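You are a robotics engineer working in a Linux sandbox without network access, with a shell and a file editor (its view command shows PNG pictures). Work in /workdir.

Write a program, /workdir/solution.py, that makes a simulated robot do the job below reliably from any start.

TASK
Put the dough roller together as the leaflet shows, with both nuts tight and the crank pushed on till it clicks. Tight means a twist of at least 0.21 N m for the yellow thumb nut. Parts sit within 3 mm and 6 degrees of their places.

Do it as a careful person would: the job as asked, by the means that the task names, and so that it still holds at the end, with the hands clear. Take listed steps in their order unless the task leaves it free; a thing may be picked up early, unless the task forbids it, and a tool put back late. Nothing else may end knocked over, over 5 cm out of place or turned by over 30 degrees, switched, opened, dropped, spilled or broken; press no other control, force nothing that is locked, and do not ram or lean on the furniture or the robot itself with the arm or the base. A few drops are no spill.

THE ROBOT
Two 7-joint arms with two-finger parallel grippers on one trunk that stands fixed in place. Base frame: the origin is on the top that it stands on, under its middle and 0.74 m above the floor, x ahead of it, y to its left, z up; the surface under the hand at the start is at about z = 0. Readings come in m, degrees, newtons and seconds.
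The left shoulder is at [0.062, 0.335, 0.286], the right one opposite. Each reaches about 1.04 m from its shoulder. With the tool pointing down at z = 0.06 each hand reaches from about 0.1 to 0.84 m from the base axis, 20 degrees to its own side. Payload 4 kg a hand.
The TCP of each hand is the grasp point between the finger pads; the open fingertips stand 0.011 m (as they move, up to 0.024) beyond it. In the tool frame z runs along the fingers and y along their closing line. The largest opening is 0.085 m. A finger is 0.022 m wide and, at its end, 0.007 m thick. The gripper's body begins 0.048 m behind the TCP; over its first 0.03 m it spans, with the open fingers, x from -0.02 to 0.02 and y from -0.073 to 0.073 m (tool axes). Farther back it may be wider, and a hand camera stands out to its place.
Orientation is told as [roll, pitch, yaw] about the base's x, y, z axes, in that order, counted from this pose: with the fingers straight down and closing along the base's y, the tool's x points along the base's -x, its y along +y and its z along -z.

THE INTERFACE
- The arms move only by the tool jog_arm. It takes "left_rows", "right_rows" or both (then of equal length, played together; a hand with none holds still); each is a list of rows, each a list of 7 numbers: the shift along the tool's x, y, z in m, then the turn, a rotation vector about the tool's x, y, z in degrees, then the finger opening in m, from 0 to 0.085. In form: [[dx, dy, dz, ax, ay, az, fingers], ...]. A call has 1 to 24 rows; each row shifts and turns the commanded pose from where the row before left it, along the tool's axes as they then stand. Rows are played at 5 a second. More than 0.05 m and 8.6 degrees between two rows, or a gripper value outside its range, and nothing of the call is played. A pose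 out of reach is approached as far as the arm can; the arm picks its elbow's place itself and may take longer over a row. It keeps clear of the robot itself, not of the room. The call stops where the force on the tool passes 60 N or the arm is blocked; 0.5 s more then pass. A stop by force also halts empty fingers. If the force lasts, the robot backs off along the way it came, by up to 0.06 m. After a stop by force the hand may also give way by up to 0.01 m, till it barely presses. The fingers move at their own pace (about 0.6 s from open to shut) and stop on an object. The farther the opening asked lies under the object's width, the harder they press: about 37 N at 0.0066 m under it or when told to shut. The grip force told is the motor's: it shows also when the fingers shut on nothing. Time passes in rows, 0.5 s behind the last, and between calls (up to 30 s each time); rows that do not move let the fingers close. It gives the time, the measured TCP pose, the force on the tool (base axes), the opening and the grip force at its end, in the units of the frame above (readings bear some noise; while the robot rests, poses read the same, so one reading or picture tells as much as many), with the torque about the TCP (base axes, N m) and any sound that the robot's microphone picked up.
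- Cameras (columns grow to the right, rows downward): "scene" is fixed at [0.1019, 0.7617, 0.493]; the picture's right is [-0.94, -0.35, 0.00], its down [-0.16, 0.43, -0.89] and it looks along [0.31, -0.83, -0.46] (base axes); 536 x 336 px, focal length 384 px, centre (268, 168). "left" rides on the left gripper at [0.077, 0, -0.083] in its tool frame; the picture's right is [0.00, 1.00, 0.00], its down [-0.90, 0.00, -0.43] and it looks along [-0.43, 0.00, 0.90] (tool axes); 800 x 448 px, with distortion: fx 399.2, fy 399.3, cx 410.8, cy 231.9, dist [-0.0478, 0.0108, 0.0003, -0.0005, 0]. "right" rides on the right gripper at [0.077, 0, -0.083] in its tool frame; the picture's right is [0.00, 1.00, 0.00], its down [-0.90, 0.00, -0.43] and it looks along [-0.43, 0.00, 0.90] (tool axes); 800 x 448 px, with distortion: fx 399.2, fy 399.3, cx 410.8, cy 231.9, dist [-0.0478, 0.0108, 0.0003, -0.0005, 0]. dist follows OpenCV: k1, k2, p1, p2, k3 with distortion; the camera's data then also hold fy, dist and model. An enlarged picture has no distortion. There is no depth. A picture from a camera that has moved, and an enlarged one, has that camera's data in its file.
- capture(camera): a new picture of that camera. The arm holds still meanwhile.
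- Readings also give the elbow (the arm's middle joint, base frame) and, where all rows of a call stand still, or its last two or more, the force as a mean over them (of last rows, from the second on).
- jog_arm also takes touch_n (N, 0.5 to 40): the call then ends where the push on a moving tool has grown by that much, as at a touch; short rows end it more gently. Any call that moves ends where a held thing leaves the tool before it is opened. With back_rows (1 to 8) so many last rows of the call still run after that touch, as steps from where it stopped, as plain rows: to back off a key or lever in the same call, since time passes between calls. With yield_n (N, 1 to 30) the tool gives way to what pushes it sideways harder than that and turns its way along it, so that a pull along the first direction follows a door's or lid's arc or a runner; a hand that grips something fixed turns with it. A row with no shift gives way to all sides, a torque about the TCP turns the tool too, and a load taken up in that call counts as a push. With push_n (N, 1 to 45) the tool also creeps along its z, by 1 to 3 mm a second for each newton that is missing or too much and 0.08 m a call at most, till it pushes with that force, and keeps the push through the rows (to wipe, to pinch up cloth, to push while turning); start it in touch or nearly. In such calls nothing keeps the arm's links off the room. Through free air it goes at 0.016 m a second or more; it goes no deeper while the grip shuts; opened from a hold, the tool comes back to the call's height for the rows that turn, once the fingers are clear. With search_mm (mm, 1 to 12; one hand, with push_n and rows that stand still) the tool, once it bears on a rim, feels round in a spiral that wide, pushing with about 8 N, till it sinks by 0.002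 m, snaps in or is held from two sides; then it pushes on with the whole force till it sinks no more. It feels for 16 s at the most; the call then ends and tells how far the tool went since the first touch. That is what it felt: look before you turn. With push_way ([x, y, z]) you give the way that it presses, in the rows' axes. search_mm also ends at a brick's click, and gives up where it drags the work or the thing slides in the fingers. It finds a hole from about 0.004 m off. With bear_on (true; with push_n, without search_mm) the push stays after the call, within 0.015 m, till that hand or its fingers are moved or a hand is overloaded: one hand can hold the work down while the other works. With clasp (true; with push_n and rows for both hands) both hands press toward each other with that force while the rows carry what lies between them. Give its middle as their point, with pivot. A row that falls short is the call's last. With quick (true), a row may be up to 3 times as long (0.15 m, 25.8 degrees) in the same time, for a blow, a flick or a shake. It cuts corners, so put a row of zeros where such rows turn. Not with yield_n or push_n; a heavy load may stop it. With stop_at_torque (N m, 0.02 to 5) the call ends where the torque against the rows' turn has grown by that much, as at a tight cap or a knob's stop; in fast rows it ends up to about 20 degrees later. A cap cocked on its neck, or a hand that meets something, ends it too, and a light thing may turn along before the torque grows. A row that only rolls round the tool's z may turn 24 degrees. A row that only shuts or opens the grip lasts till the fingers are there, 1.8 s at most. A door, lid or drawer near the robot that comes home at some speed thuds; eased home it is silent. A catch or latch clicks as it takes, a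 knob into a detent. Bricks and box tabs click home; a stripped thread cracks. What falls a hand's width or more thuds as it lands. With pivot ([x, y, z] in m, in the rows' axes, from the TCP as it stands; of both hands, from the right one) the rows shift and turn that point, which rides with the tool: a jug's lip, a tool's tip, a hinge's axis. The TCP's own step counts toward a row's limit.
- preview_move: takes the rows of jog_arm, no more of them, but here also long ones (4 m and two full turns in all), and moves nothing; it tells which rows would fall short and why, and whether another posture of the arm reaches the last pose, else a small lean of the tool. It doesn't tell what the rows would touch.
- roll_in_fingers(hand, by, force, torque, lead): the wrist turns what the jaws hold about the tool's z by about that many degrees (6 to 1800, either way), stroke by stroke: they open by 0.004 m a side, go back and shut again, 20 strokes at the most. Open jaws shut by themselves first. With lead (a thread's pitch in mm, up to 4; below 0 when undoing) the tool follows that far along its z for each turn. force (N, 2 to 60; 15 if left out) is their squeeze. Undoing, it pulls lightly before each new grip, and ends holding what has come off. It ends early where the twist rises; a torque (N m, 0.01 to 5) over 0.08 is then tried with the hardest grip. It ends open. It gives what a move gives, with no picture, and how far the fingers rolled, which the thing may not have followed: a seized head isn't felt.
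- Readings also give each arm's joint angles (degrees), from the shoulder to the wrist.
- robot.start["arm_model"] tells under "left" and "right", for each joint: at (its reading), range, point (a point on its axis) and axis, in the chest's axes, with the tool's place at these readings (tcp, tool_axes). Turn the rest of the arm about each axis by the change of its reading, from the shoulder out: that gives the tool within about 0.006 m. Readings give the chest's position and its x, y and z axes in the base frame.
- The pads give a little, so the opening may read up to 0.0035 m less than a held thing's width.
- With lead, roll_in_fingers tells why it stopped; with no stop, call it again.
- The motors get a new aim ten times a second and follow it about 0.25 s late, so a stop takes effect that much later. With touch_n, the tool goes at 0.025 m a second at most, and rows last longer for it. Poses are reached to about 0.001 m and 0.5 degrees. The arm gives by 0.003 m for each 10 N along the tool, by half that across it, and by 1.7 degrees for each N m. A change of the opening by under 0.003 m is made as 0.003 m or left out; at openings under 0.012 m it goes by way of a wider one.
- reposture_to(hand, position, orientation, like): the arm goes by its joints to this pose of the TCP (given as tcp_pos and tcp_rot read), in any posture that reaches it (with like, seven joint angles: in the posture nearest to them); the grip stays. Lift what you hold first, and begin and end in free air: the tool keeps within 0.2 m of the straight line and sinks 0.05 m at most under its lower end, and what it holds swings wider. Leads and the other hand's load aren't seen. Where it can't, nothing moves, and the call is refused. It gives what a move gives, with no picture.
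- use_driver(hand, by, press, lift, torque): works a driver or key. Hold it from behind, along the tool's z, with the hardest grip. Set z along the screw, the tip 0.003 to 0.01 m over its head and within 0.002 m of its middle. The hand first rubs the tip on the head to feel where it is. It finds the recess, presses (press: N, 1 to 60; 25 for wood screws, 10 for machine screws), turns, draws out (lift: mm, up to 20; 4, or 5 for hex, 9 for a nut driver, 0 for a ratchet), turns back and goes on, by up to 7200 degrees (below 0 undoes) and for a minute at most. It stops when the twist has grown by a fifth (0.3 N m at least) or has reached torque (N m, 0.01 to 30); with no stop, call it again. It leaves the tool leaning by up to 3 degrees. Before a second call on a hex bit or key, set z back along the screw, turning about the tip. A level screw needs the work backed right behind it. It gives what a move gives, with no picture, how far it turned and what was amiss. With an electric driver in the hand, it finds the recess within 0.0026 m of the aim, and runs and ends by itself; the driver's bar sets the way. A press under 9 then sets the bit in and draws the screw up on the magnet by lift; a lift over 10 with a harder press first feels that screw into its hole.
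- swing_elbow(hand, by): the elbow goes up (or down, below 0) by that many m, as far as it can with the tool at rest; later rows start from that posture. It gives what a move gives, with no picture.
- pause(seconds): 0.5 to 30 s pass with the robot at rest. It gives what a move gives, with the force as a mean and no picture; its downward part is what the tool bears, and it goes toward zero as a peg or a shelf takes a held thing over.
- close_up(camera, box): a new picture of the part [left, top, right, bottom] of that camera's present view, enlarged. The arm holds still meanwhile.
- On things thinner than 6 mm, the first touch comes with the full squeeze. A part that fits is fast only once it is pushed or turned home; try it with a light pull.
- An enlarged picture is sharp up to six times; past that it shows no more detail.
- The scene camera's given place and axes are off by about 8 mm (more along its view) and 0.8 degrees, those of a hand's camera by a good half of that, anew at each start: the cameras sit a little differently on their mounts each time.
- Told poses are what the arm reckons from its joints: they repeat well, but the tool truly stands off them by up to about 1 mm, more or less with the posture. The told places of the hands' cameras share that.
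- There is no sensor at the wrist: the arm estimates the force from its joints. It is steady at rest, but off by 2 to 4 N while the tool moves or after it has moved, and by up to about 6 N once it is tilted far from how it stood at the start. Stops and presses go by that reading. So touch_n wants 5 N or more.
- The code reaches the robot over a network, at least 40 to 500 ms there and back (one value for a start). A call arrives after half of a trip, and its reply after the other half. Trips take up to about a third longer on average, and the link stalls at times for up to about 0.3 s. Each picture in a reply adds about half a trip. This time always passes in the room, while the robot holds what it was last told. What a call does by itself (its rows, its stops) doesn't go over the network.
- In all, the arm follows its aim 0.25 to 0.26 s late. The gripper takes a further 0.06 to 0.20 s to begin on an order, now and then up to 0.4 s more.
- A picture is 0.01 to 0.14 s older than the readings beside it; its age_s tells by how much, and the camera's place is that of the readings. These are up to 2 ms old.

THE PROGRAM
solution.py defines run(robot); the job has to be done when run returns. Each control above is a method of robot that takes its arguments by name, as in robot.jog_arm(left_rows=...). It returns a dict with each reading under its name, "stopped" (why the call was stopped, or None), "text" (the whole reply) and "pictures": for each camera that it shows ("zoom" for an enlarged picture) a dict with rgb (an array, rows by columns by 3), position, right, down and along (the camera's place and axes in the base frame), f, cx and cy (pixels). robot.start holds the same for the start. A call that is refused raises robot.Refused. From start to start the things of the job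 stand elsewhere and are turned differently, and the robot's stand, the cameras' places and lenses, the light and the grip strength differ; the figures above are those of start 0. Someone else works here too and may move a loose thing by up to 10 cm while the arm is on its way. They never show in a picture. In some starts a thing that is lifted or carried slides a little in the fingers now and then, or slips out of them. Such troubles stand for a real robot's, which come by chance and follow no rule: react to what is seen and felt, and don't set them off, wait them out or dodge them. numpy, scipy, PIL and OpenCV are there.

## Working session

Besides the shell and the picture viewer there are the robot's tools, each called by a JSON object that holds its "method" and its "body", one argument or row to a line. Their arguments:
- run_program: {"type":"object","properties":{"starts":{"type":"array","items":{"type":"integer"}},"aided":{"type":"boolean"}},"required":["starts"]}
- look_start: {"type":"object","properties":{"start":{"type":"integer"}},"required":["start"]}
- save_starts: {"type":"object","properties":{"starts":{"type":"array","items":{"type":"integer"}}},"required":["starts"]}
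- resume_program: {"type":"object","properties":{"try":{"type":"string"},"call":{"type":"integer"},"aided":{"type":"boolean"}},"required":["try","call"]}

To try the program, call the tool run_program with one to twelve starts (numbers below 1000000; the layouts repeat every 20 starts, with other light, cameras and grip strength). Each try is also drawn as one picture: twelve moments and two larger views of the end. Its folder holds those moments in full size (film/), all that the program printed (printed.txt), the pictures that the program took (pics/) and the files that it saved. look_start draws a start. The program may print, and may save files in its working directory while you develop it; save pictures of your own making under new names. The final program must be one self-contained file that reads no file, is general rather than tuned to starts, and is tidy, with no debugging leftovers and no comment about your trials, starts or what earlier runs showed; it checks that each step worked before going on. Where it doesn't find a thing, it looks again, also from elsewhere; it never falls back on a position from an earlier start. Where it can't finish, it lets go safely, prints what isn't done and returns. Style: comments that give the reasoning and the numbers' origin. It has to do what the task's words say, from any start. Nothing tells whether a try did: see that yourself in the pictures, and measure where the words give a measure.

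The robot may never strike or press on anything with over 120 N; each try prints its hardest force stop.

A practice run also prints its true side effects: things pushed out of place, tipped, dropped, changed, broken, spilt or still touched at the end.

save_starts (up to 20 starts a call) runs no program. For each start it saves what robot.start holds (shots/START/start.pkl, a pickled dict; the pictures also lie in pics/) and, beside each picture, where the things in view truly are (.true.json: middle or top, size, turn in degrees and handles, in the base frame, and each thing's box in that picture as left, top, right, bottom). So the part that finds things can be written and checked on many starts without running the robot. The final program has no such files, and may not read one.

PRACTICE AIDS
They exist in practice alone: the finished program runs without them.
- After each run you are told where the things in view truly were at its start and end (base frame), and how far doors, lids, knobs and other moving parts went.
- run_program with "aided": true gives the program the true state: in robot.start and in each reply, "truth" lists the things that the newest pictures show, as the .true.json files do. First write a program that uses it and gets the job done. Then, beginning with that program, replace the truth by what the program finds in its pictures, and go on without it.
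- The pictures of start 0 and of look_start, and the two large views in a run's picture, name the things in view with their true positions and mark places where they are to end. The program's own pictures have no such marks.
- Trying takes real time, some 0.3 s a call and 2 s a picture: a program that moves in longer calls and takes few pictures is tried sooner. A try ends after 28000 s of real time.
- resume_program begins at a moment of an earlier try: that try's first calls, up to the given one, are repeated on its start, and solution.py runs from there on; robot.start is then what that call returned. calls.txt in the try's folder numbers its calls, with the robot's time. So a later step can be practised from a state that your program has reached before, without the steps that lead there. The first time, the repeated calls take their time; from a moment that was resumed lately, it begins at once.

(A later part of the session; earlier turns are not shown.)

{"method": "run_program", "body": {
  "starts": [110,112,113,114],
  "aided": true
}}

```text
start 110: the program ran to its end; ended at 1352 s after 539 calls; force stops 0; side effects: none; picture: runs/024_start110/film.png
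truly, at the start (base frame, m): white bearing block middle [0.301, 0.326, 0.013], turned -163.0 degrees; white bearing block middle [0.452, 0.164, 0.013], turned -41.0 degrees; red bearing block middle [0.18, 0.398, 0.021], turned -21.0 degrees; red bearing block middle [0.288, -0.169, 0.021], turned -37.0 degrees; blue bearing block middle [0.207, 0.336, 0.015], turned 91.0 degrees; blue bearing block middle [0.526, -0.161, 0.015], turned 23.0 degrees; steel roller middle [0.404, 0.432, 0.034], turned -7.0 degrees; wooden roller middle [0.485, 0.437, 0.034], turned -7.0 degrees; top plate middle [0.269, -0.029, 0.015], turned 12.0 degrees; feed table middle [0.441, -0.066, 0.013], turned -79.0 degrees; crank middle [0.376, -0.223, 0.012], turned -4.0 degrees; yellow thumb nut middle [0.147, -0.178, 0.009], turned 121.0 degrees; yellow thumb nut middle [0.426, -0.335, 0.009], turned -63.0 degrees; leaflet middle [0.62, 0.107, 0.133], turned -85.0 degrees; dough roller frame middle [0.315, 0.16, 0.084], turned -90.0 degrees; roller rest middle [0.445, 0.442, 0.018], turned -97.0 degrees
truly, at the end (base frame, m): white bearing block middle [0.336, 0.085, 0.063], turned 90.0 degrees; white bearing block middle [0.335, 0.236, 0.063], turned 90.0 degrees; red bearing block middle [0.335, 0.085, 0.098], turned -89.0 degrees; red bearing block middle [0.335, 0.236, 0.098], turned 90.0 degrees; blue bearing block middle [0.335, 0.086, 0.134], turned 90.0 degrees; steel roller middle [0.335, 0.145, 0.076], turned -180.0 degrees; wooden roller middle [0.335, 0.161, 0.119], turned 3.0 degrees; top plate middle [0.335, 0.161, 0.165], turned 90.0 degrees; feed table middle [0.273, 0.161, 0.103], turned -90.0 degrees; crank middle [0.335, 0.021, 0.051], turned 179.0 degrees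; yellow thumb nut middle [0.313, 0.235, 0.166], turned 107.0 degrees; yellow thumb nut middle [0.356, 0.085, 0.166], turned -84.0 degrees; roller rest middle [0.445, 0.442, 0.018], turned -97.0 degrees
Trouble: the left hand stopped short: stopped in row 5 (left hand): the held thing left the tool; the commanded pose is now the measured one.
The dough roller is put together.

start 112: the program ran to its end; ended at 1614 s after 557 calls; force stops 0; side effects: none; picture: runs/024_start112/film.png
truly, at the start (base frame, m): white bearing block middle [0.245, 0.151, 0.013], turned -29.0 degrees; white bearing block middle [0.448, -0.459, 0.013], turned -14.0 degrees; red bearing block middle [0.23, 0.377, 0.021], turned 26.0 degrees; red bearing block middle [0.238, -0.229, 0.021], turned -109.0 degrees; blue bearing block middle [0.187, -0.091, 0.015], turned -125.0 degrees; blue bearing block middle [0.294, -0.228, 0.015], turned 16.0 degrees; steel roller middle [0.379, 0.229, 0.034], turned 11.0 degrees; wooden roller middle [0.455, 0.259, 0.034], turned 11.0 degrees; top plate middle [0.249, -0.441, 0.015], turned -159.0 degrees; feed table middle [0.461, -0.225, 0.013], turned -138.0 degrees; crank middle [0.533, -0.369, 0.012], turned -1.0 degrees; yellow thumb nut middle [0.103, -0.146, 0.009], turned -149.0 degrees; yellow thumb nut middle [0.313, -0.319, 0.009], turned 164.0 degrees; leaflet middle [0.647, -0.053, 0.133], turned -91.0 degrees; dough roller frame middle [0.315, -0.04, 0.084], turned -90.0 degrees; roller rest middle [0.416, 0.251, 0.018], turned -79.0 degrees
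truly, at the end (base frame, m): white bearing block middle [0.335, -0.116, 0.063], turned -90.0 degrees; white bearing block middle [0.335, 0.036, 0.063], turned 90.0 degrees; red bearing block middle [0.335, -0.116, 0.098], turned 90.0 degrees; red bearing block middle [0.336, 0.036, 0.098], turned -90.0 degrees; blue bearing block middle [0.335, 0.036, 0.134], turned -90.0 degrees; blue bearing block middle [0.335, -0.116, 0.134], turned 90.0 degrees; steel roller middle [0.335, -0.056, 0.076], turned 180.0 degrees; wooden roller middle [0.336, -0.042, 0.119], turned 176.0 degrees; top plate middle [0.248, -0.18, 0.015], turned 98.0 degrees; feed table middle [0.273, -0.04, 0.103], turned -90.0 degrees; crank middle [0.335, -0.18, 0.051], turned 178.0 degrees; yellow thumb nut middle [0.314, 0.035, 0.166], turned -155.0 degrees; yellow thumb nut middle [0.356, -0.115, 0.166], turned -167.0 degrees
Trouble: the top plate lies otherwise than it seemed.
The dough roller is put together.

start 113: the program ran to its end; ended at 1347 s after 511 calls; force stops 0; side effects: none; picture: runs/024_start113/film.png
truly, at the start (base frame, m): white bearing block middle [0.543, 0.28, 0.013], turned 12.0 degrees; white bearing block middle [0.129, 0.101, 0.013], turned -33.0 degrees; red bearing block middle [0.424, 0.235, 0.021], turned -4.0 degrees; red bearing block middle [0.185, 0.087, 0.021], turned -75.0 degrees; blue bearing block middle [0.207, 0.377, 0.015], turned -127.0 degrees; blue bearing block middle [0.138, -0.25, 0.015], turned 153.0 degrees; steel roller middle [0.357, 0.355, 0.034], turned -3.0 degrees; wooden roller middle [0.437, 0.366, 0.034], turned -3.0 degrees; top plate middle [0.191, -0.096, 0.015], turned -164.0 degrees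; feed table middle [0.491, -0.278, 0.013], turned -67.0 degrees; crank middle [0.383, -0.103, 0.012], turned 18.0 degrees; yellow thumb nut middle [0.269, -0.224, 0.009], turned 80.0 degrees; yellow thumb nut middle [0.386, -0.193, 0.009], turned 114.0 degrees; roller rest middle [0.397, 0.368, 0.018], turned -93.0 degrees; leaflet middle [0.645, 0.021, 0.133], turned -89.0 degrees; dough roller frame middle [0.315, 0.11, 0.084], turned -90.0 degrees
truly, at the end (base frame, m): white bearing block middle [0.335, 0.186, 0.063], turned 90.0 degrees; white bearing block middle [0.335, 0.035, 0.063], turned -90.0 degrees; red bearing block middle [0.335, 0.186, 0.098], turned 90.0 degrees; red bearing block middle [0.335, 0.035, 0.098], turned -90.0 degrees; blue bearing block middle [0.335, 0.036, 0.134], turned 90.0 degrees; steel roller middle [0.335, 0.095, 0.076], turned 180.0 degrees; wooden roller middle [0.336, 0.112, 0.119], turned 3.0 degrees; top plate middle [0.336, 0.111, 0.165], turned -90.0 degrees; feed table middle [0.273, 0.111, 0.103], turned -90.0 degrees; crank middle [0.334, -0.029, 0.051], turned 179.0 degrees; yellow thumb nut middle [0.314, 0.185, 0.166], turned 58.0 degrees; yellow thumb nut middle [0.357, 0.035, 0.166], turned 96.0 degrees; roller rest middle [0.397, 0.368, 0.018], turned -93.0 degrees
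The dough roller is put together.

start 114: the program ran to its end; ended at 1609 s after 544 calls; force stops 0; side effects: none; picture: runs/024_start114/film.png
truly, at the start (base frame, m): white bearing block middle [0.548, 0.147, 0.013], turned -112.0 degrees; white bearing block middle [0.471, -0.058, 0.013], turned 50.0 degrees; red bearing block middle [0.196, 0.007, 0.021], turned 143.0 degrees; red bearing block middle [0.354, -0.219, 0.021], turned 126.0 degrees; blue bearing block middle [0.084, 0.072, 0.015], turned 132.0 degrees; blue bearing block middle [0.22, -0.187, 0.015], turned -19.0 degrees; steel roller middle [0.273, 0.223, 0.034], turned 23.0 degrees; wooden roller middle [0.341, 0.268, 0.034], turned 23.0 degrees; top plate middle [0.028, -0.163, 0.015], turned 104.0 degrees; feed table middle [0.46, -0.219, 0.013], turned -72.0 degrees; crank middle [0.478, -0.395, 0.012], turned -21.0 degrees; yellow thumb nut middle [0.288, -0.309, 0.009], turned -47.0 degrees; yellow thumb nut middle [0.337, -0.44, 0.009], turned 15.0 degrees; leaflet middle [0.628, -0.102, 0.133], turned -89.0 degrees; dough roller frame middle [0.315, -0.04, 0.084], turned -90.0 degrees; roller rest middle [0.304, 0.252, 0.018], turned -67.0 degrees
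truly, at the end (base frame, m): white bearing block middle [0.336, -0.116, 0.063], turned 90.0 degrees; white bearing block middle [0.336, 0.036, 0.063], turned 90.0 degrees; red bearing block middle [0.336, 0.036, 0.098], turned 90.0 degrees; red bearing block middle [0.335, -0.115, 0.098], turned 90.0 degrees; blue bearing block middle [0.336, -0.115, 0.134], turned 89.0 degrees; steel roller middle [0.335, -0.054, 0.076], turned -180.0 degrees; wooden roller middle [0.336, -0.041, 0.119], turned 3.0 degrees; top plate middle [0.335, -0.04, 0.165], turned 90.0 degrees; feed table middle [0.272, -0.039, 0.103], turned -90.0 degrees; crank middle [0.335, -0.178, 0.051], turned 179.0 degrees; yellow thumb nut middle [0.357, -0.115, 0.166], turned -60.0 degrees; yellow thumb nut middle [0.314, 0.035, 0.166], turned 5.0 degrees; roller rest middle [0.303, 0.252, 0.018], turned -67.0 degrees
Trouble: the red block lies otherwise than it seemed.
The dough roller is put together.
```

```bash
cd /workdir && cat src/f_cell.py src/g_survey.py
```

```text
# ---------------------------------------------------------------- the workplace

# The mast between the arms (mm): its round foot, its neck, its bracket and its pole, which leans back by 12 degrees.
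MAST = Shape([box((-47, 47), (-30, 30), (0, 48)), box((-30, 30), (-47, 47), (0, 48)), box((-40, 40), (-40, 40), (0, 48)),
              box((-38, 38), (-28, 28), (48, 85)), box((-130, 74), (-27, 27), (84, 108)),
              *[box((-15 - 0.21 * z, 36 - 0.21 * z), (-16, 16), (z, z + 140)) for z in range(108, 800, 140)]])


class Cell:
    """The robot, and what is known of the things around it."""

    def __init__(self, robot):
        self.robot, self.reading, self.still = robot, robot.start, False
        self.arms = [Arm(self, name) for name in ('left', 'right')]
        self.frame = self.table = None
        self.walls, self.fixtures = [], [(MAST, np.eye(4))]
        self.loose, self.mounted, self.sounds = [], [], []

    def act(self, control, **arguments):
        try:
            self.reading = getattr(self.robot, control)(**arguments)
        except self.robot.Refused as refusal:
            raise Trouble(f'{control} was refused: {refusal}') from refusal
        self.still = False
        if self.reading.get('heard'):
            self.sounds.append(str(self.reading['heard']))
        return self.reading

    def settle(self):
        """The arm creeps for a second after a move, and a picture is older than its readings."""
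        if not self.still:
            self.act('pause', seconds=1.2)
            self.still = True

    def other(self, arm):
        return self.arms[arm is self.arms[0]]

    def bodies(self, without=None):
        frame = [] if self.frame is None else [(FRAME, self.frame)]
        return self.fixtures + frame + [part.body for part in self.loose + self.mounted if part is not without]

    def move_frame(self, pose):
        for part in self.mounted:
            part.pose = levelled(pose) @ inv(self.frame) @ part.pose
        self.frame = levelled(pose)

    def assembly(self):
        """The frame with all that has been mounted, as one shape."""
        return Shape(FRAME.solids + [Solid(apply(inv(self.frame) @ part.pose, solid.corners) / MM, solid.rounding / MM, solid.shade)
                                     for part in self.mounted for solid in part.kind.shape.solids])

    def set_table(self, limits):
        """The walls rise where the table ends, on the right and on the far side."""
        self.table = limits
        right, far = limits[0, 1] / MM, limits[1, 0] / MM
        self.walls = [(Shape([box((-1000, 1000), (right - 200, right), (0, 1500)),
                              box((far, far + 200), (-1000, 1000), (0, 1500))]), np.eye(4))]
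        for arm in self.arms:
            arm.park_at(max(arm.side * 0.47, limits[0, 1] + 0.14))

    def on_table(self, point, margin=0.015):
        return np.all(point[:2] > self.table[0] + margin) and np.all(point[:2] < self.table[1] - margin)

    def over_foot(self, point):
        return np.all(np.abs(apply(inv(self.frame), point)[:2]) < FRAME.half[:2])

    def gap(self, arm, joints, bodies, others, opening=None, tool=None):
        """How far the arm at these joints keeps from the bodies, from the other arm's balls and from itself."""
        near, far, hand = arm.balls(joints, opening, tool)
        # The links' outlines are known less well than the hand's, hence 10 mm more for them.
        links = np.vstack([near, far]) + [0, 0, 0, 0.01]
        whole = np.vstack([links, hand])
        return min(gap_to_bodies(whole, bodies + self.walls), gap_to_balls(whole, others) - 0.01, gap_to_balls(hand, near) - 0.01,
                   (far[:, 2] - far[:, 3]).min() - 0.01)

    def passing_gap(self, arm, joints, bodies, others):
        """The gap of the arm and its load on their way, the table included, and where the tool is then."""
        tool = arm.chain(joints)[2]
        near, _, hand = arm.balls(joints, tool=tool)
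        gap = min(self.gap(arm, joints, bodies, others), (hand[:, 2] - hand[:, 3]).min())
        if arm.load:
            load = placed(tool @ arm.held, arm.load.kind.balls)
            gap = min(gap, gap_to_bodies(load, bodies + self.walls), gap_to_balls(load, np.vstack([others, near])),
                      load[:, 2].min())
        return gap, tool[:3, 3]

    @staticmethod
    def detours(arm, start, goal):
        """Postures to go round things by: over either end, and drawn in high above the table between them."""
        stops = [arm.solve(arm.park)]
        for end in (start, goal):
            stops += [arm.solve(raised(arm.chain(end)[2], by)) for by in (0.04, 0.1, 0.2, 0.3)]
            stops.append(end - arm.senses * [0, 10, 0, 0, 0, 0, 0])
        for share, (reach, z) in itertools.product((0, 0.5, 1), ((0.45, 0.32), (0.3, 0.32), (0.35, 0.45), (0.17, 0.42))):
            between = start + share * (goal - start)
            bearing = turn(z=between[0] * arm.senses[0])
            if (stop := arm.solve(shift(*arm.shoulder[:2], z) @ bearing @ shift(reach) @ turn(z=180) @ TOOL_DOWN)) is not None:
                stops += [np.append(stop[:6], between[6]), np.append(stop[:4], between[4:])]
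        return [stop for stop in stops if stop is not None]

    def route(self, arm, target):
        """The postures by which the arm best gets through free air to the target, or None."""
        if (goal := arm.solve(target)) is None:
            return None
        bodies, others = self.bodies(), self.other(arm).outline_balls()
        stops = np.array([arm.joints, goal, *self.detours(arm, arm.joints, goal)])
        places = [arm.chain(joints)[2][:3, 3] for joints in stops]
        ends = [self.passing_gap(arm, joints, bodies, others) for joints in stops[:2]]

        def free(joints, margin):
            # Near an end that is tighter than the margin, the way may be as tight.
            gap, place = self.passing_gap(arm, joints, bodies, others)
            allowed = [at_end - 0.003 + 4 * margin * np.linalg.norm(place - end) for at_end, end in ends]
            return gap >= min(margin, *allowed) and off_singular(joints) > min(8, off_singular(stops[0]) - 1)

        @functools.cache
        def clear(first, second, margin):
            turns = np.abs(stops[second] - stops[first])
            way = np.linspace(stops[first], stops[second], int(turns[:6].max() / 2 + turns[6] / 12) + 2)
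            return all(free(joints, margin) for offset in range(4) for joints in way[offset::4])

        # 30 mm leave room for a load that hangs askew; less is taken only where there is no other way.
        for margin in (0.03, 0.018, 0.008):
            # A swing takes two seconds, and one more for each 20 degrees; the tool's way counts too, so that it stays
            # short and low. Legs are checked as they come up.
            costs = 2 + cdist(stops, stops, 'chebyshev') / 20 + cdist(places, places) / 0.05
            while (following := dijkstra(costs, indices=1, return_predecessors=True)[1])[0] >= 0:
                path = [0]
                while path[-1] != 1:
                    path.append(following[path[-1]])
                legs = sorted(map(sorted, itertools.pairwise(path)))
                if (leg := next((leg for leg in legs if not clear(*leg, margin)), None)) is None:
                    return stops[path[1:]]
                costs[leg, leg[::-1]] = 0
        return None

    def reach(self, arm, target):
        """Bring the hand to the target if there is a way; tells whether there was."""
        if (stops := self.route(arm, target)) is None:
            return False
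        for joints in stops:
            if np.abs(joints - arm.joints).max() > 3:
                arm.swing(joints)
        if np.linalg.norm(arm.pose[:3, 3] - target[:3, 3]) > 0.003:
            arm.line(target)
        return True

    def travel(self, arm, target):
        if not self.reach(arm, target):
            raise Trouble(f'no clear way for the {arm.name} hand')

    def send_home(self, arm):
        if np.linalg.norm(arm.pose[:3, 3] - arm.park[:3, 3]) > 0.02:
            self.travel(arm, arm.park)

    def take_turn(self, arm):
        """One arm works at a time; the other waits at its side."""
        self.send_home(self.other(arm))

    def unfold(self):
        """From any starting posture to the parking places, above the 0.27 m of the leaflet."""
        for arm in self.arms:
            arm.line(raised(arm.pose, max(0.39 - arm.pose[2, 3], 0)))
        # The hand that is farther out to its side goes first, so that it is out of the other's way.
        for arm in sorted(self.arms, key=lambda arm: -arm.side * arm.pose[1, 3]):
            arm.reposture(arm.park, arm.solve(arm.park))


# ---------------------------------------------------------------- keeping track of the things

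KIT = collections.Counter(step.kind for step in STEPS)


def overlapping(part, other):
    """Two parts cannot be in one place: true where either reaches 3 mm into the other's boxes, seen from above."""
    def reaches(a, b):
        points = apply(a.pose, a.kind.balls[:, :3])
        points[:, 2] += b.middle[2] - a.middle[2]
        return b.kind.shape.distance(b.pose, np.vstack([points, [*a.middle[:2], b.middle[2]]])).min() < -3 * MM

    return np.linalg.norm(part.middle[:2] - other.middle[:2]) < 0.015 or reaches(part, other) or reaches(other, part)


class Survey:
    """Finds the frame and the parts, and keeps the list of loose parts up to date."""

    def __init__(self, cell):
        self.cell = cell
        # Kinds of which a part has fallen or gone missing, and so may lie any way up.
        self.upset = set()

    def look_from(self, arm, poses, points=None):
        """Pictures from those of the poses that the arm can get to."""
        for pose in poses:
            joints = arm.solve(pose)
            if joints is not None:
                self.cell.take_turn(arm)
                gap = self.cell.gap(arm, joints, self.cell.bodies(), self.cell.other(arm).outline_balls())
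                if gap > 0.015 and self.cell.reach(arm, pose):
                    yield arm.look(points)

    def begin(self):
        cell = self.cell
        cell.unfold()
        # Two pictures from half a metre cover an arm's half of the table, from the arm's foot to the far wall.
        views = {}
        for arm in cell.arms:
            y = arm.side * 0.25
            views[arm] = list(self.look_from(arm, [vantage([0.40, y, 0], 0.55, 180, 90), vantage([0.12, y, 0], 0.52, 180, 70)]))
            arm.table_hue = table_hue(views[arm])
            for view in views[arm]:
                view.table_hue = arm.table_hue
        limits = table_limits(sum(views.values(), []))
        # Toward the robot the floor has the table's colour; the table ends with the mast's foot.
        limits[0, 0] = -0.08
        cell.set_table(limits)
        leaflet = None
        for arm, y in zip(itertools.cycle(cell.arms[::-1]), (0, 0, -0.12, 0.12)):
            for view in self.look_from(arm, [vantage([0.42, y, 0], 0.5, 180, 82)]):
                views[arm].append(view)
                cell.frame = find_frame(view) if cell.frame is None else cell.frame
                leaflet = find_leaflet(view) if leaflet is None else leaflet
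            if cell.frame is not None and leaflet is not None:
                break
        else:
            raise Trouble('the frame or the leaflet is not to be seen')
        cell.fixtures.append((LEAFLET, leaflet))
        for arm in cell.arms[::-1]:
            self.calibrate(arm)
            for view in views[arm]:
                view.correct(arm.optics)
        self.notice(sum(views.values(), []))
        self.search(list(KIT))
        rollers = [part.pose for part in cell.loose if part.kind in ROLLERS and part.kind.rank(part.pose) == 0]
        if len(rollers) == 2:
            middle = (rollers[0][:2, 3] + rollers[1][:2, 3]) / 2
            cell.fixtures.append((ROLLER_REST, shift(*middle) @ turn(z=heading(rollers[0]))))

    def calibrate(self, arm):
        """Look at the frame from all round: that shows how the camera truly sits on the hand."""
        cell = self.cell
        bearing = np.degrees(np.arctan2(*(cell.frame[:3, 3] - arm.shoulder)[1::-1]))
        poses = [vantage(apply(cell.frame, [0.01, 0, 0.12]), 0.3, bearing + azimuth, elevation)
                 for azimuth, elevation in ((90, 64.5), (180, 64.5), (180, 90), (180, 52), (270, 64.5))]
        views = list(self.look_from(arm, poses, apply(cell.frame, FRAME.corners)))
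        fits = [(view, *fit([view], FRAME, cell.frame, spread(10, 8, 1, 1), 16)) for view in views]
        fits = [(view, pose) for view, pose, quality in fits if quality > 0.5]
        if len(fits) < 3:
            raise Trouble(f'the {arm.name} camera does not see the frame well')
        arm.optics, place, _ = calibrate([view for view, _ in fits], FRAME, [pose for _, pose in fits])
        cell.move_frame(place)

    def check_frame(self):
        """Find the frame anew, in case it has been moved."""
        cell = self.cell
        for arm in cell.arms[::-1]:
            for view in self.look_from(arm, [vantage(cell.frame[:3, 3], 0.5, azimuth, 80) for azimuth in (180, 120, 240)]):
                if (pose := find_frame(view, cell.assembly())) is not None:
                    return cell.move_frame(pose)
        raise Trouble('the frame is not to be seen')

    def missing(self, kind):
        cell = self.cell
        known = cell.loose + cell.mounted + [arm.load for arm in cell.arms if arm.load]
        return KIT[kind] - sum(part.kind is kind for part in known)

    def notice(self, views, target=None):
        """Check the loose parts that these pictures should show, and take up those that are new in them.

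        The target is checked even if the fingers hide most of it."""
        cell, confirmed = self.cell, []
        for part in list(cell.loose):
            evidences = [Evidence(view, part.kind.shade, cell.bodies(part)) for view in views if view.faces(*part.body)]
            if any(evidence.shows(*part.body, 0.33 if part is target else 0.6) for evidence in evidences):
                if confirms(sighting := rejudged(evidences, part.kind, part.pose)):
                    confirmed.append(part)
                    # A poor glimpse must not spoil what a better picture has shown.
                    if part is target or sighting.score > part.score - 0.1:
                        part.pose, part.score = sighting.pose, sighting.score
                else:
                    cell.loose.remove(part)
        found = [sighting for kind in KIT if self.missing(kind) or any(part.kind is kind for part in cell.loose)
                 for sighting in self.sight(views, kind, cell.on_table)]
        for score, _, kind, pose in sorted(found, key=lambda sighting: -sighting.score):
            new = Part(kind, pose, score, kind in self.upset)
            if any(overlapping(new, part) for part in cell.loose):
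                continue
            if not self.missing(kind):
                # One more than the kit has: then one that is out of sight has been moved here, by 10 cm at the most.
                moved = [part for part in cell.loose if part.kind is kind and part not in confirmed
                         and np.linalg.norm(part.middle - new.middle) < 0.12]
                if score < 0.5 or not moved:
                    continue
                cell.loose.remove(moved[0])
            cell.loose.append(new)
            confirmed.append(new)

    def still_there(self, view, part):
        evidence = Evidence(view, part.kind.shade, self.cell.bodies(part))
        if not evidence.shows(*part.body):
            return True
        sighting = rejudged([evidence], part.kind, part.pose)
        return confirms(sighting) and part.kind.same(sighting.pose, part.pose, 0.004, 6)

    def sight(self, views, kind, wanted):
        cell = self.cell
        if kind not in self.upset:
            return sightings(views, cell.bodies(), kind, kind.rests[:1], wanted)
        on_foot = [raised(rest, FOOT_TOP * MM) for rest in kind.rests]
        return (sightings(views, cell.bodies(), kind, kind.rests, wanted)
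                + sightings(views, cell.bodies(), kind, on_foot, lambda spot: wanted(spot) and cell.over_foot(spot)))

    def examine(self, part):
        """Settle which way up a part lies, with enlarged pictures from three sides."""
        cell, kind, middle = self.cell, part.kind, part.middle
        views = []
        for arm in sorted(cell.arms, key=lambda arm: -arm.side * middle[1]):
            poses = [vantage(middle, 0.22 + kind.shape.radius, azimuth, 58) for azimuth in (180, 90, 270, 135, 225, 45, 315, 0)]
            views += itertools.islice(self.look_from(arm, poses, cube(middle, kind.shape.radius + 0.015)), 3 - len(views))
        cell.loose.remove(part)
        self.upset.add(kind)
        if found := self.sight(views, kind, lambda spot: np.linalg.norm((spot - middle)[:2]) < kind.shape.radius + 0.02):
            best = best_of(found)
            if kind in ROLLERS:
                best = slanted([Evidence(view, kind.shade, cell.bodies()) for view in views], best)
            cell.loose.append(Part(kind, best.pose, best.score))

    def parts(self, kind, near=None):
        """The loose parts of a kind, after a search for any that is missing."""
        for _ in range(3):
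            self.search([kind], near)
            doubtful = [part for part in self.cell.loose if part.kind is kind and part.doubtful]
            for part in doubtful:
                self.examine(part)
            if not doubtful or not self.missing(kind):
                break
        return [part for part in self.cell.loose if part.kind is kind]

    def search(self, kinds, near=None):
        """Look closer, place after place, till no part of these kinds is missing."""
        cell = self.cell
        stations = []
        for arm in cell.arms:
            side = arm.side
            # Round the arm's foot and by the mast first: they hide most from above.
            for (x, y), azimuth, elevation in (((0.08, 0.5), 120, 62), ((0.08, 0.03), 215, 65), ((0.1, 0.2), 250, 70),
                                               ((0.25, 0.1), 180, 80), ((0.25, 0.42), 180, 80),
                                               ((0.45, 0.1), 180, 80), ((0.45, 0.42), 180, 80)):
                spot = np.array([x, side * y, 0])
                stations.append((arm, spot, vantage(spot, 0.42, side * azimuth, elevation)))
        if near is not None:
            stations = [(arm, near, vantage(near * [1, 1, 0], 0.33, azimuth, 75)) for azimuth in (180, 110, 250)
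                        for arm in cell.arms if arm.side * near[1] > -0.15] + stations
            stations.sort(key=lambda station: np.linalg.norm(station[1] - near))
        for afresh in (False, True):
            if afresh and any(map(self.missing, kinds)):
                # It may lie another way up, or have been taken for something else: so all is surveyed anew.
                self.upset.update(filter(self.missing, kinds))
                cell.loose.clear()
                kinds = list(KIT)
            for arm, _, pose in stations:
                if not any(map(self.missing, kinds)):
                    return
                for view in self.look_from(arm, [pose]):
                    self.notice([view])
```

```bash
cd /workdir && cat src/i_hand.py src/j_job.py
```

```text
# ---------------------------------------------------------------- taking and placing

class Moved(Trouble):
    """The part is no longer where it was seen."""


def grip_slack(tool, pose, mm, degrees):
    """Slack for fit: the pads hold a part flat between them, so it can only slide and swivel in their plane."""
    shifts, turns = tool[:3, :3] * [mm * MM, 0.4 * MM, mm * MM], tool[:3, :3] * np.radians([0.5, degrees, 0.5])
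    return np.block([[shifts, np.cross(turns.T, pose[:3, 3] - tool[:3, 3]).T], [np.zeros((3, 3)), turns]])


class Handling:
    """One part's way from the table to its seat, for the parts that are simply lowered into it."""

    def __init__(self, survey, step, plan):
        self.survey, self.cell, self.step, self.plan = survey, survey.cell, step, plan
        self.arm, self.part, self.grip = plan.take.arm, plan.take.part, plan.take.grip
        self.kind = self.part.kind
        # The frame as this arm and its camera reckon it.
        self.frame = self.cell.frame
        # The poses by which the hand gets back to free air, the nearest last.
        self.way_out, self.helpers_way_out = [], []
        # Whether the part has been brought to the frame, and whether the hand has felt it go home there.
        self.brought = self.felt_home = False
        self.reseatings = 0

    def carry_out(self):
        """Tells whether the part is mounted; if not, it has been laid ready for another grip."""
        self.pick()
        if self.plan.goal is None:
            self.set_down(self.plan.table_pose)
            return False
        self.approach()
        self.seat()
        self.withdraw()
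        if not self.verify():
            raise Trouble(f'the {self.kind.name} is not in its seat')
        return True

    def recover(self):
        """After a trouble: free the hand and bring it clear. Tells whether the part is mounted after all."""
        arm = self.arm
        # Fingers that have lost a part take a moment to shut.
        self.cell.settle()
        if arm.load and arm.opening < 0.0015:
            self.survey.upset.add(self.kind)
            arm.load = None
        if arm.load and self.felt_home:
            self.let_go()
        if not arm.load and arm.order == 0:
            arm.set_opening(arm.opening + 2 * RELEASE)
        self.withdraw()
        if self.brought:
            self.survey.check_frame()
        if arm.load:
            self.set_down(self.part.pose)
        return self.brought and self.part not in self.cell.loose and self.verify()

    # ---- on the table

    def enter(self, tool, newtons=10, step=0.005):
        """Go on among things, by feel, and remember the way back. Tells whether nothing was touched."""
        self.way_out.append(self.arm.pose)
        return self.arm.feel(tool, newtons, step)

    def withdraw(self):
        while self.way_out:
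            self.arm.line(self.way_out.pop(), 0.012)

    def pick(self):
        cell, arm, part = self.cell, self.arm, self.part
        cell.take_turn(arm)
        arm.set_opening(self.grip.width + 2 * self.plan.take.clearance)
        cell.travel(arm, raised(part.pose @ self.grip.pose, HOVER))
        self.descend()
        # Someone may have moved it meanwhile. From so near the fingers hide much, so a doubt is settled from above.
        if not self.survey.still_there(arm.look(), part):
            self.withdraw()
            self.descend()
        cell.loose.remove(part)
        self.close()
        self.withdraw()
        self.see_load(arm.look(apply(arm.pose @ arm.held, self.kind.shape.corners)))
        self.check_grip()

    def descend(self):
        """Look at the part from just above it, and bring the open fingers down round it."""
        arm, part, planned = self.arm, self.part, self.part.pose
        self.survey.notice([arm.look()], part)
        if part not in self.cell.loose or not self.kind.same(part.pose, planned, 0.005, 6):
            raise Moved(f'the {self.kind.name} lies otherwise than it seemed')
        tool = part.pose @ self.grip.pose
        self.way_out = [raised(tool, HOVER + 0.01)]
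        arm.line(raised(tool, 0.045))
        if not arm.feel(tool, 10, 0.005):
            part.doubtful = True
            raise Trouble(f'the fingers met something beside the {self.kind.name}')

    def close(self):
        self.arm.set_opening(0)
        self.check_grip()
        self.arm.load, self.arm.held = self.part, inv(self.grip.pose)

    def holding(self):
        # The pads give by up to 3.5 mm.
        return -0.0045 < self.arm.opening - self.grip.width < 0.002

    def check_grip(self):
        if not self.holding():
            raise Trouble(f'the {self.kind.name} is not between the fingers as meant')

    def let_go(self):
        self.arm.set_opening(self.grip.width + 2 * RELEASE)
        self.arm.load = None

    def see_load(self, view):
        """Measure how the part sits in the fingers. It may have slid down, so the fit is begun lower as well."""
        arm, tool = self.arm, self.arm.pose
        view.screens = self.cell.bodies()
        starts = [raised(tool @ arm.held, -slid) for slid in (0, 0.005, 0.01)]
        fits = [fit([view], self.kind.shape, start, grip_slack(tool, start, 2.5, 3), 4) for start in starts]
        best = max(fits, key=lambda found: found[1])
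        arm.held = inv(tool) @ (best if best[1] > fits[0][1] + 0.05 else fits[0])[0]

    def set_down(self, pose):
        arm, part = self.arm, self.part
        self.cell.travel(arm, raised(pose @ inv(arm.held), HOVER))
        self.see_load(arm.look(apply(arm.pose @ arm.held, self.kind.shape.corners)))
        tool = pose @ inv(arm.held)
        self.way_out = [raised(tool, HOVER)]
        arm.line(raised(tool, 0.03))
        arm.feel(raised(tool, -0.002), 7, 0.003)
        part.pose, part.doubtful = pose, self.kind.rank(pose) != self.kind.rank(part.pose) or not self.holding()
        self.let_go()
        self.cell.loose.append(part)
        self.withdraw()
        self.survey.notice([arm.look()], part)

    # ---- at the frame

    def see_both(self):
        """The part and the frame in one picture, so that the camera's and the arm's errors are the same for both."""
        arm = self.arm
        corners = apply(arm.pose @ arm.held, self.kind.shape.corners)
        view = arm.look(np.vstack([corners + [x, y, z] for x in (-0.02, 0.02) for y in (-0.02, 0.02) for z in (0, -0.03)]))
        self.check_grip()
        self.see_load(view)
        if not self.see_frame(view):
            self.see_frame(arm.look())

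    def see_frame(self, view):
        """Tells whether the picture holds enough of the frame's outline to go by."""
        view.screens = [part.body for part in self.cell.mounted] + [(self.kind.shape, self.arm.pose @ self.arm.held)]
        if len(outline(view, FRAME, self.frame)[0]) < 25:
            return False
        frame, quality = fit([view], FRAME, self.frame, spread(2, 0.7, 0.1, 0.3), 4)
        if quality < 0.3:
            raise Trouble('the frame is not where it was')
        self.frame = frame
        return True

    def tool_for(self, offset_mm):
        return self.frame @ at(*offset_mm) @ self.plan.goal @ inv(self.arm.held)

    def off_seat(self):
        """How far (mm, frame's axes) the held part is from its seat."""
        return ((inv(self.frame) @ self.arm.pose @ self.arm.held)[:3, 3] - self.plan.goal[:3, 3]) / MM

    def approach(self):
        first, *others = self.step.waypoints
        self.cell.travel(self.arm, self.tool_for(first))
        self.brought = True
        self.see_both()
        self.arm.line(self.tool_for(first), 0.01)
        for waypoint in others:
            if not self.enter(self.tool_for(waypoint)):
                raise Trouble(f'the {self.kind.name} did not get to its seat')
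            self.see_both()
            self.arm.home_in(self.tool_for(waypoint))

    def insert(self, offset_mm, way, short_mm):
        """Bring the part along that way (frame's axes) to this offset, or so much short of its seat at least.

        The clearances are about as small as the arm's errors, so it may catch on a rim and need feeling in."""
        def arrived():
            self.check_grip()
            return -self.off_seat() @ way < short_mm

        self.way_out.append(self.arm.pose)
        for _ in range(3):
            self.arm.feel(self.tool_for(offset_mm), 9)
            if arrived():
                return
            self.arm.press(self.frame[:3, :3] @ way, 10, search_mm=3)
            if arrived():
                return
        raise Trouble(f'the {self.kind.name} stuck on its way in')

    def seat(self):
        slide = self.plan.slide / MM
        self.insert((0, 0, slide or -2), -Z, max(slide + 2.5, self.step.slide))
        self.let_go()
        self.felt_home = True

    # ---- checking

    def likely_poses(self):
        """Where the part may be, in the frame's axes: in its seat, or stuck above it."""
        return [at(0, 0, z) @ self.plan.goal for z in np.arange(0, self.step.waypoints[-1][2], 7)]

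    def inspect(self):
        """The part's pose in the frame's axes, as pictures from the side show it, or None."""
        cell, kind, goal = self.cell, self.kind, self.plan.goal
        middle = apply(cell.frame @ goal, kind.shape.middle)
        facing = heading(cell.frame) - 90 * (np.sign(goal[1, 3]) or self.arm.side)
        poses = [vantage(middle, 0.22 + kind.shape.radius, facing + swing, elevation)
                 for elevation in (40, 55) for swing in (30, -30, 0, 60, -60)]
        window = cube(middle, kind.shape.radius + 0.025)
        views = itertools.chain(*(self.survey.look_from(arm, poses, window) for arm in (self.arm, cell.other(self.arm))))
        for view in itertools.islice(views, 3):
            view.screens = [part.body for part in cell.mounted] + [(kind.shape, cell.frame @ goal)]
            frame, quality = fit([view], FRAME, cell.frame, spread(3, 0.7, 0.1, 0.7), 8)
            if quality > 0.4:
                cell.move_frame(frame)
                evidences = [Evidence(view, kind.shade, cell.bodies())]
                found = [judged(evidences, kind, frame @ pose, 5, spread(2, 3, 2, 2)) for pose in self.likely_poses()]
                best = max(found, key=lambda sighting: sighting.score + sighting.sharpness)
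                if best.score + best.sharpness > 0.65:
                    return inv(frame) @ best.pose
        return None

    def in_place(self, pose):
        # A picture places a part to about 1.5 mm; one that has caught on something is off by far more.
        return self.kind.same(pose, self.plan.goal, 0.004, 6)

    def verify(self):
        """Tells whether the part is mounted; one that is seen short of its seat is taken again and seated."""
        while (pose := self.inspect()) is not None and not self.in_place(pose):
            self.reseatings += 1
            if self.reseatings > 3:
                raise Hopeless(f'the {self.kind.name} does not go home')
            self.reseat(pose)
        if pose is None and not self.felt_home:
            self.survey.upset.add(self.kind)
            return False
        self.part.pose = self.cell.frame @ self.plan.goal
        self.cell.mounted.append(self.part)
        return True

    def reseat(self, pose):
        cell, arm = self.cell, self.arm
        self.frame, self.felt_home = cell.frame, False
        tool = cell.frame @ pose @ self.grip.pose
        cell.take_turn(arm)
        arm.set_opening(self.grip.width + 2 * RELEASE)
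        cell.travel(arm, self.frame @ at(*self.step.waypoints[0]) @ self.plan.goal @ self.grip.pose)
        if not (self.enter(tool @ shift(z=-0.03)) and self.enter(tool)):
            raise Trouble(f'the fingers do not get at the {self.kind.name}')
        self.close()
        self.seat()
        self.withdraw()


class Screwing(Handling):
    """A thumb nut: M8, so 1.25 mm a turn. The thread takes it 7.5 mm above the plate."""

    PITCH, THREAD = 1.25, 7.5

    def roll(self, degrees, torque):
        """Tells whether the twist rose to the torque."""
        arm = self.arm
        reply = self.cell.act('roll_in_fingers', hand=arm.name, by=degrees, lead=self.PITCH, torque=torque)
        arm.order = arm.opening
        self.way_out = [raised(arm.pose, 0.05)]
        if 'nothing' in (reply['stopped'] or ''):
            raise Trouble('the nut has come off its stud')
        return 'twist' in (reply['stopped'] or '')

    def seat(self):
        self.insert((0, 0, 0), -Z, self.THREAD + 2.5)
        # Perched on the stud's chamfer, 1.5 mm too high, it would topple as the fingers open. So it is felt in.
        for _ in range(3):
            self.arm.press(-Z, 10, search_mm=2)
            if self.off_seat()[2] < self.THREAD + 1:
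                break
        self.check_grip()
        self.arm.load = None
        # It runs down with some 0.05 N m, in six turns.
        if not any(self.roll(720, 0.15) for _ in range(4)):
            raise Trouble('the nut does not come down on the plate')
        # Above some 0.4 N m the pads slip on the knob, which does no harm; a second try proves what it holds.
        self.roll(40, 0.35)
        if not any(self.roll(20, torque) for torque in (0.27, 0.23)):
            raise Trouble('the nut does not hold the twist asked for')
        self.felt_home = True

    def in_place(self, pose):
        return self.felt_home and super().in_place(pose)


class Cranking(Handling):
    """The crank falls off the shaft till it has clicked, so it is pushed home in the grip. The frame slides at some
    25 N, which is not much more than the click may take, so the other hand holds it down meanwhile."""

    def seat(self):
        arm = self.arm
        self.cell.sounds.clear()
        self.insert((0, -1, 0), Y, 5)
        self.hold_down()
        self.push_home()
        self.way_out = [arm.pose @ shift(z=-0.04)]
        # The push has moved the roller to the end of its play, 3 mm from its place: draw it back.
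        self.see_both()
        arm.home_in(shift(*self.frame[:3, 1] * -self.off_seat()[1] * MM) @ arm.pose)
        self.let_go()

    def hold_down(self):
        """Press on the top plate's handle with the other hand's shut fingers, leaning away from the crank."""
        cell, helper = self.cell, self.cell.other(self.arm)
        stops = [self.arm.solve(self.tool_for((0, along, 0)) @ shift(z=-lift)) for along in (5, -35) for lift in (0, 0.04)]
        others = np.vstack([self.arm.outline_balls()] + [np.vstack(self.arm.balls(joints)) for joints in stops if joints is not None])
        rated = []
        for lean, yaw in itertools.product((0, 15, 30), range(0, 360, 45)):
            tool = (self.frame @ at(SLOT_X, 12, POST_TOP + HANDLE_TOP) @ turn(x=-lean) @ turn(z=yaw) @ TOOL_DOWN
                    @ shift(z=-fingertip(0)))
            if helper.solve(tool) is not None and (joints := helper.solve(raised(tool, 0.04))) is not None:
                gap = cell.gap(helper, joints, cell.bodies(), others, 0.0)
                rated.append((min(gap, 0.02) - lean / 10000, tool))
        merit, tool = max(rated, key=lambda found: found[0], default=(0, None))
        if merit > 0.005:
            helper.set_opening(0)
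            cell.travel(helper, raised(tool, 0.04))
            self.helpers_way_out = [raised(tool, 0.04)]
            helper.feel(raised(tool, -0.006), 7)
            helper.press(-Z, 25, bear_on=True)

    def push_home(self):
        way = self.frame[:3, 1]
        # The wrist gives no more than some 30 N in this posture.
        for newtons in (16, 21, 26, 30):
            self.arm.press(way, newtons)
            self.felt_home = any('snap' in sound or 'click' in sound for sound in self.cell.sounds)
            # Farther than this, the frame is sliding.
            if self.felt_home or self.off_seat()[1] > 12:
                break
        self.arm.press(way, 2)
        if not self.felt_home:
            raise Trouble('the crank did not click')

    def withdraw(self):
        super().withdraw()
        while self.helpers_way_out:
            self.cell.other(self.arm).line(self.helpers_way_out.pop(), 0.012)

    def likely_poses(self):
        """Once let go, it swings down by its own weight."""
        return [at(SLOT_X, CRANK_SEAT, LOWER_AXIS) @ turn(y=angle) for angle in range(-60, 61, 10)]

    def in_place(self, pose):
        return self.felt_home and np.linalg.norm(pose[:3, 3] - self.plan.goal[:3, 3]) < 0.004

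    def reseat(self, pose):
        raise Hopeless('the crank does not sit where it should')


# ---------------------------------------------------------------- the job

TRIES = 12


def mount(survey, step):
    """Do one step of the leaflet, starting afresh after each trouble."""
    cell, failures, handling, near = survey.cell, collections.Counter(), None, None
    for _ in range(TRIES):
        try:
            if handling:
                # A part that has been lost is first looked for where the hand was.
                near = handling.arm.pose[:3, 3]
                if handling.recover():
                    return
            handling = None
            plan = Planner(cell, step, failures).best(survey.parts(step.kind, near))
            handling = {NUT: Screwing, CRANK: Cranking}.get(step.kind, Handling)(survey, step, plan)
            if handling.carry_out():
                return
            failures[handling.kind] += 1
            handling = None
        except Hopeless:
            raise
        except Trouble as trouble:
            print(f'Trouble: {trouble}.')
            if handling:
                failures[handling.arm, id(handling.grip)] += 0.2 if isinstance(trouble, Moved) else 1
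    if not (handling and handling.recover()):
        raise Trouble(f'the {step.kind.name} could not be mounted')


def clear_hands(cell):
    for arm in cell.arms:
        try:
            cell.send_home(arm)
        except Trouble as trouble:
            print(f'Trouble: {trouble}.')


def run(robot):
    cell, done = Cell(robot), 0
    try:
        survey = Survey(cell)
        survey.begin()
        for step in STEPS:
            mount(survey, step)
            done += 1
        print('The dough roller is put together.')
    except Trouble as trouble:
        print(f'Stopped: {trouble}. Not mounted:', ', '.join(step.kind.name for step in STEPS[done:]))
    clear_hands(cell)
```

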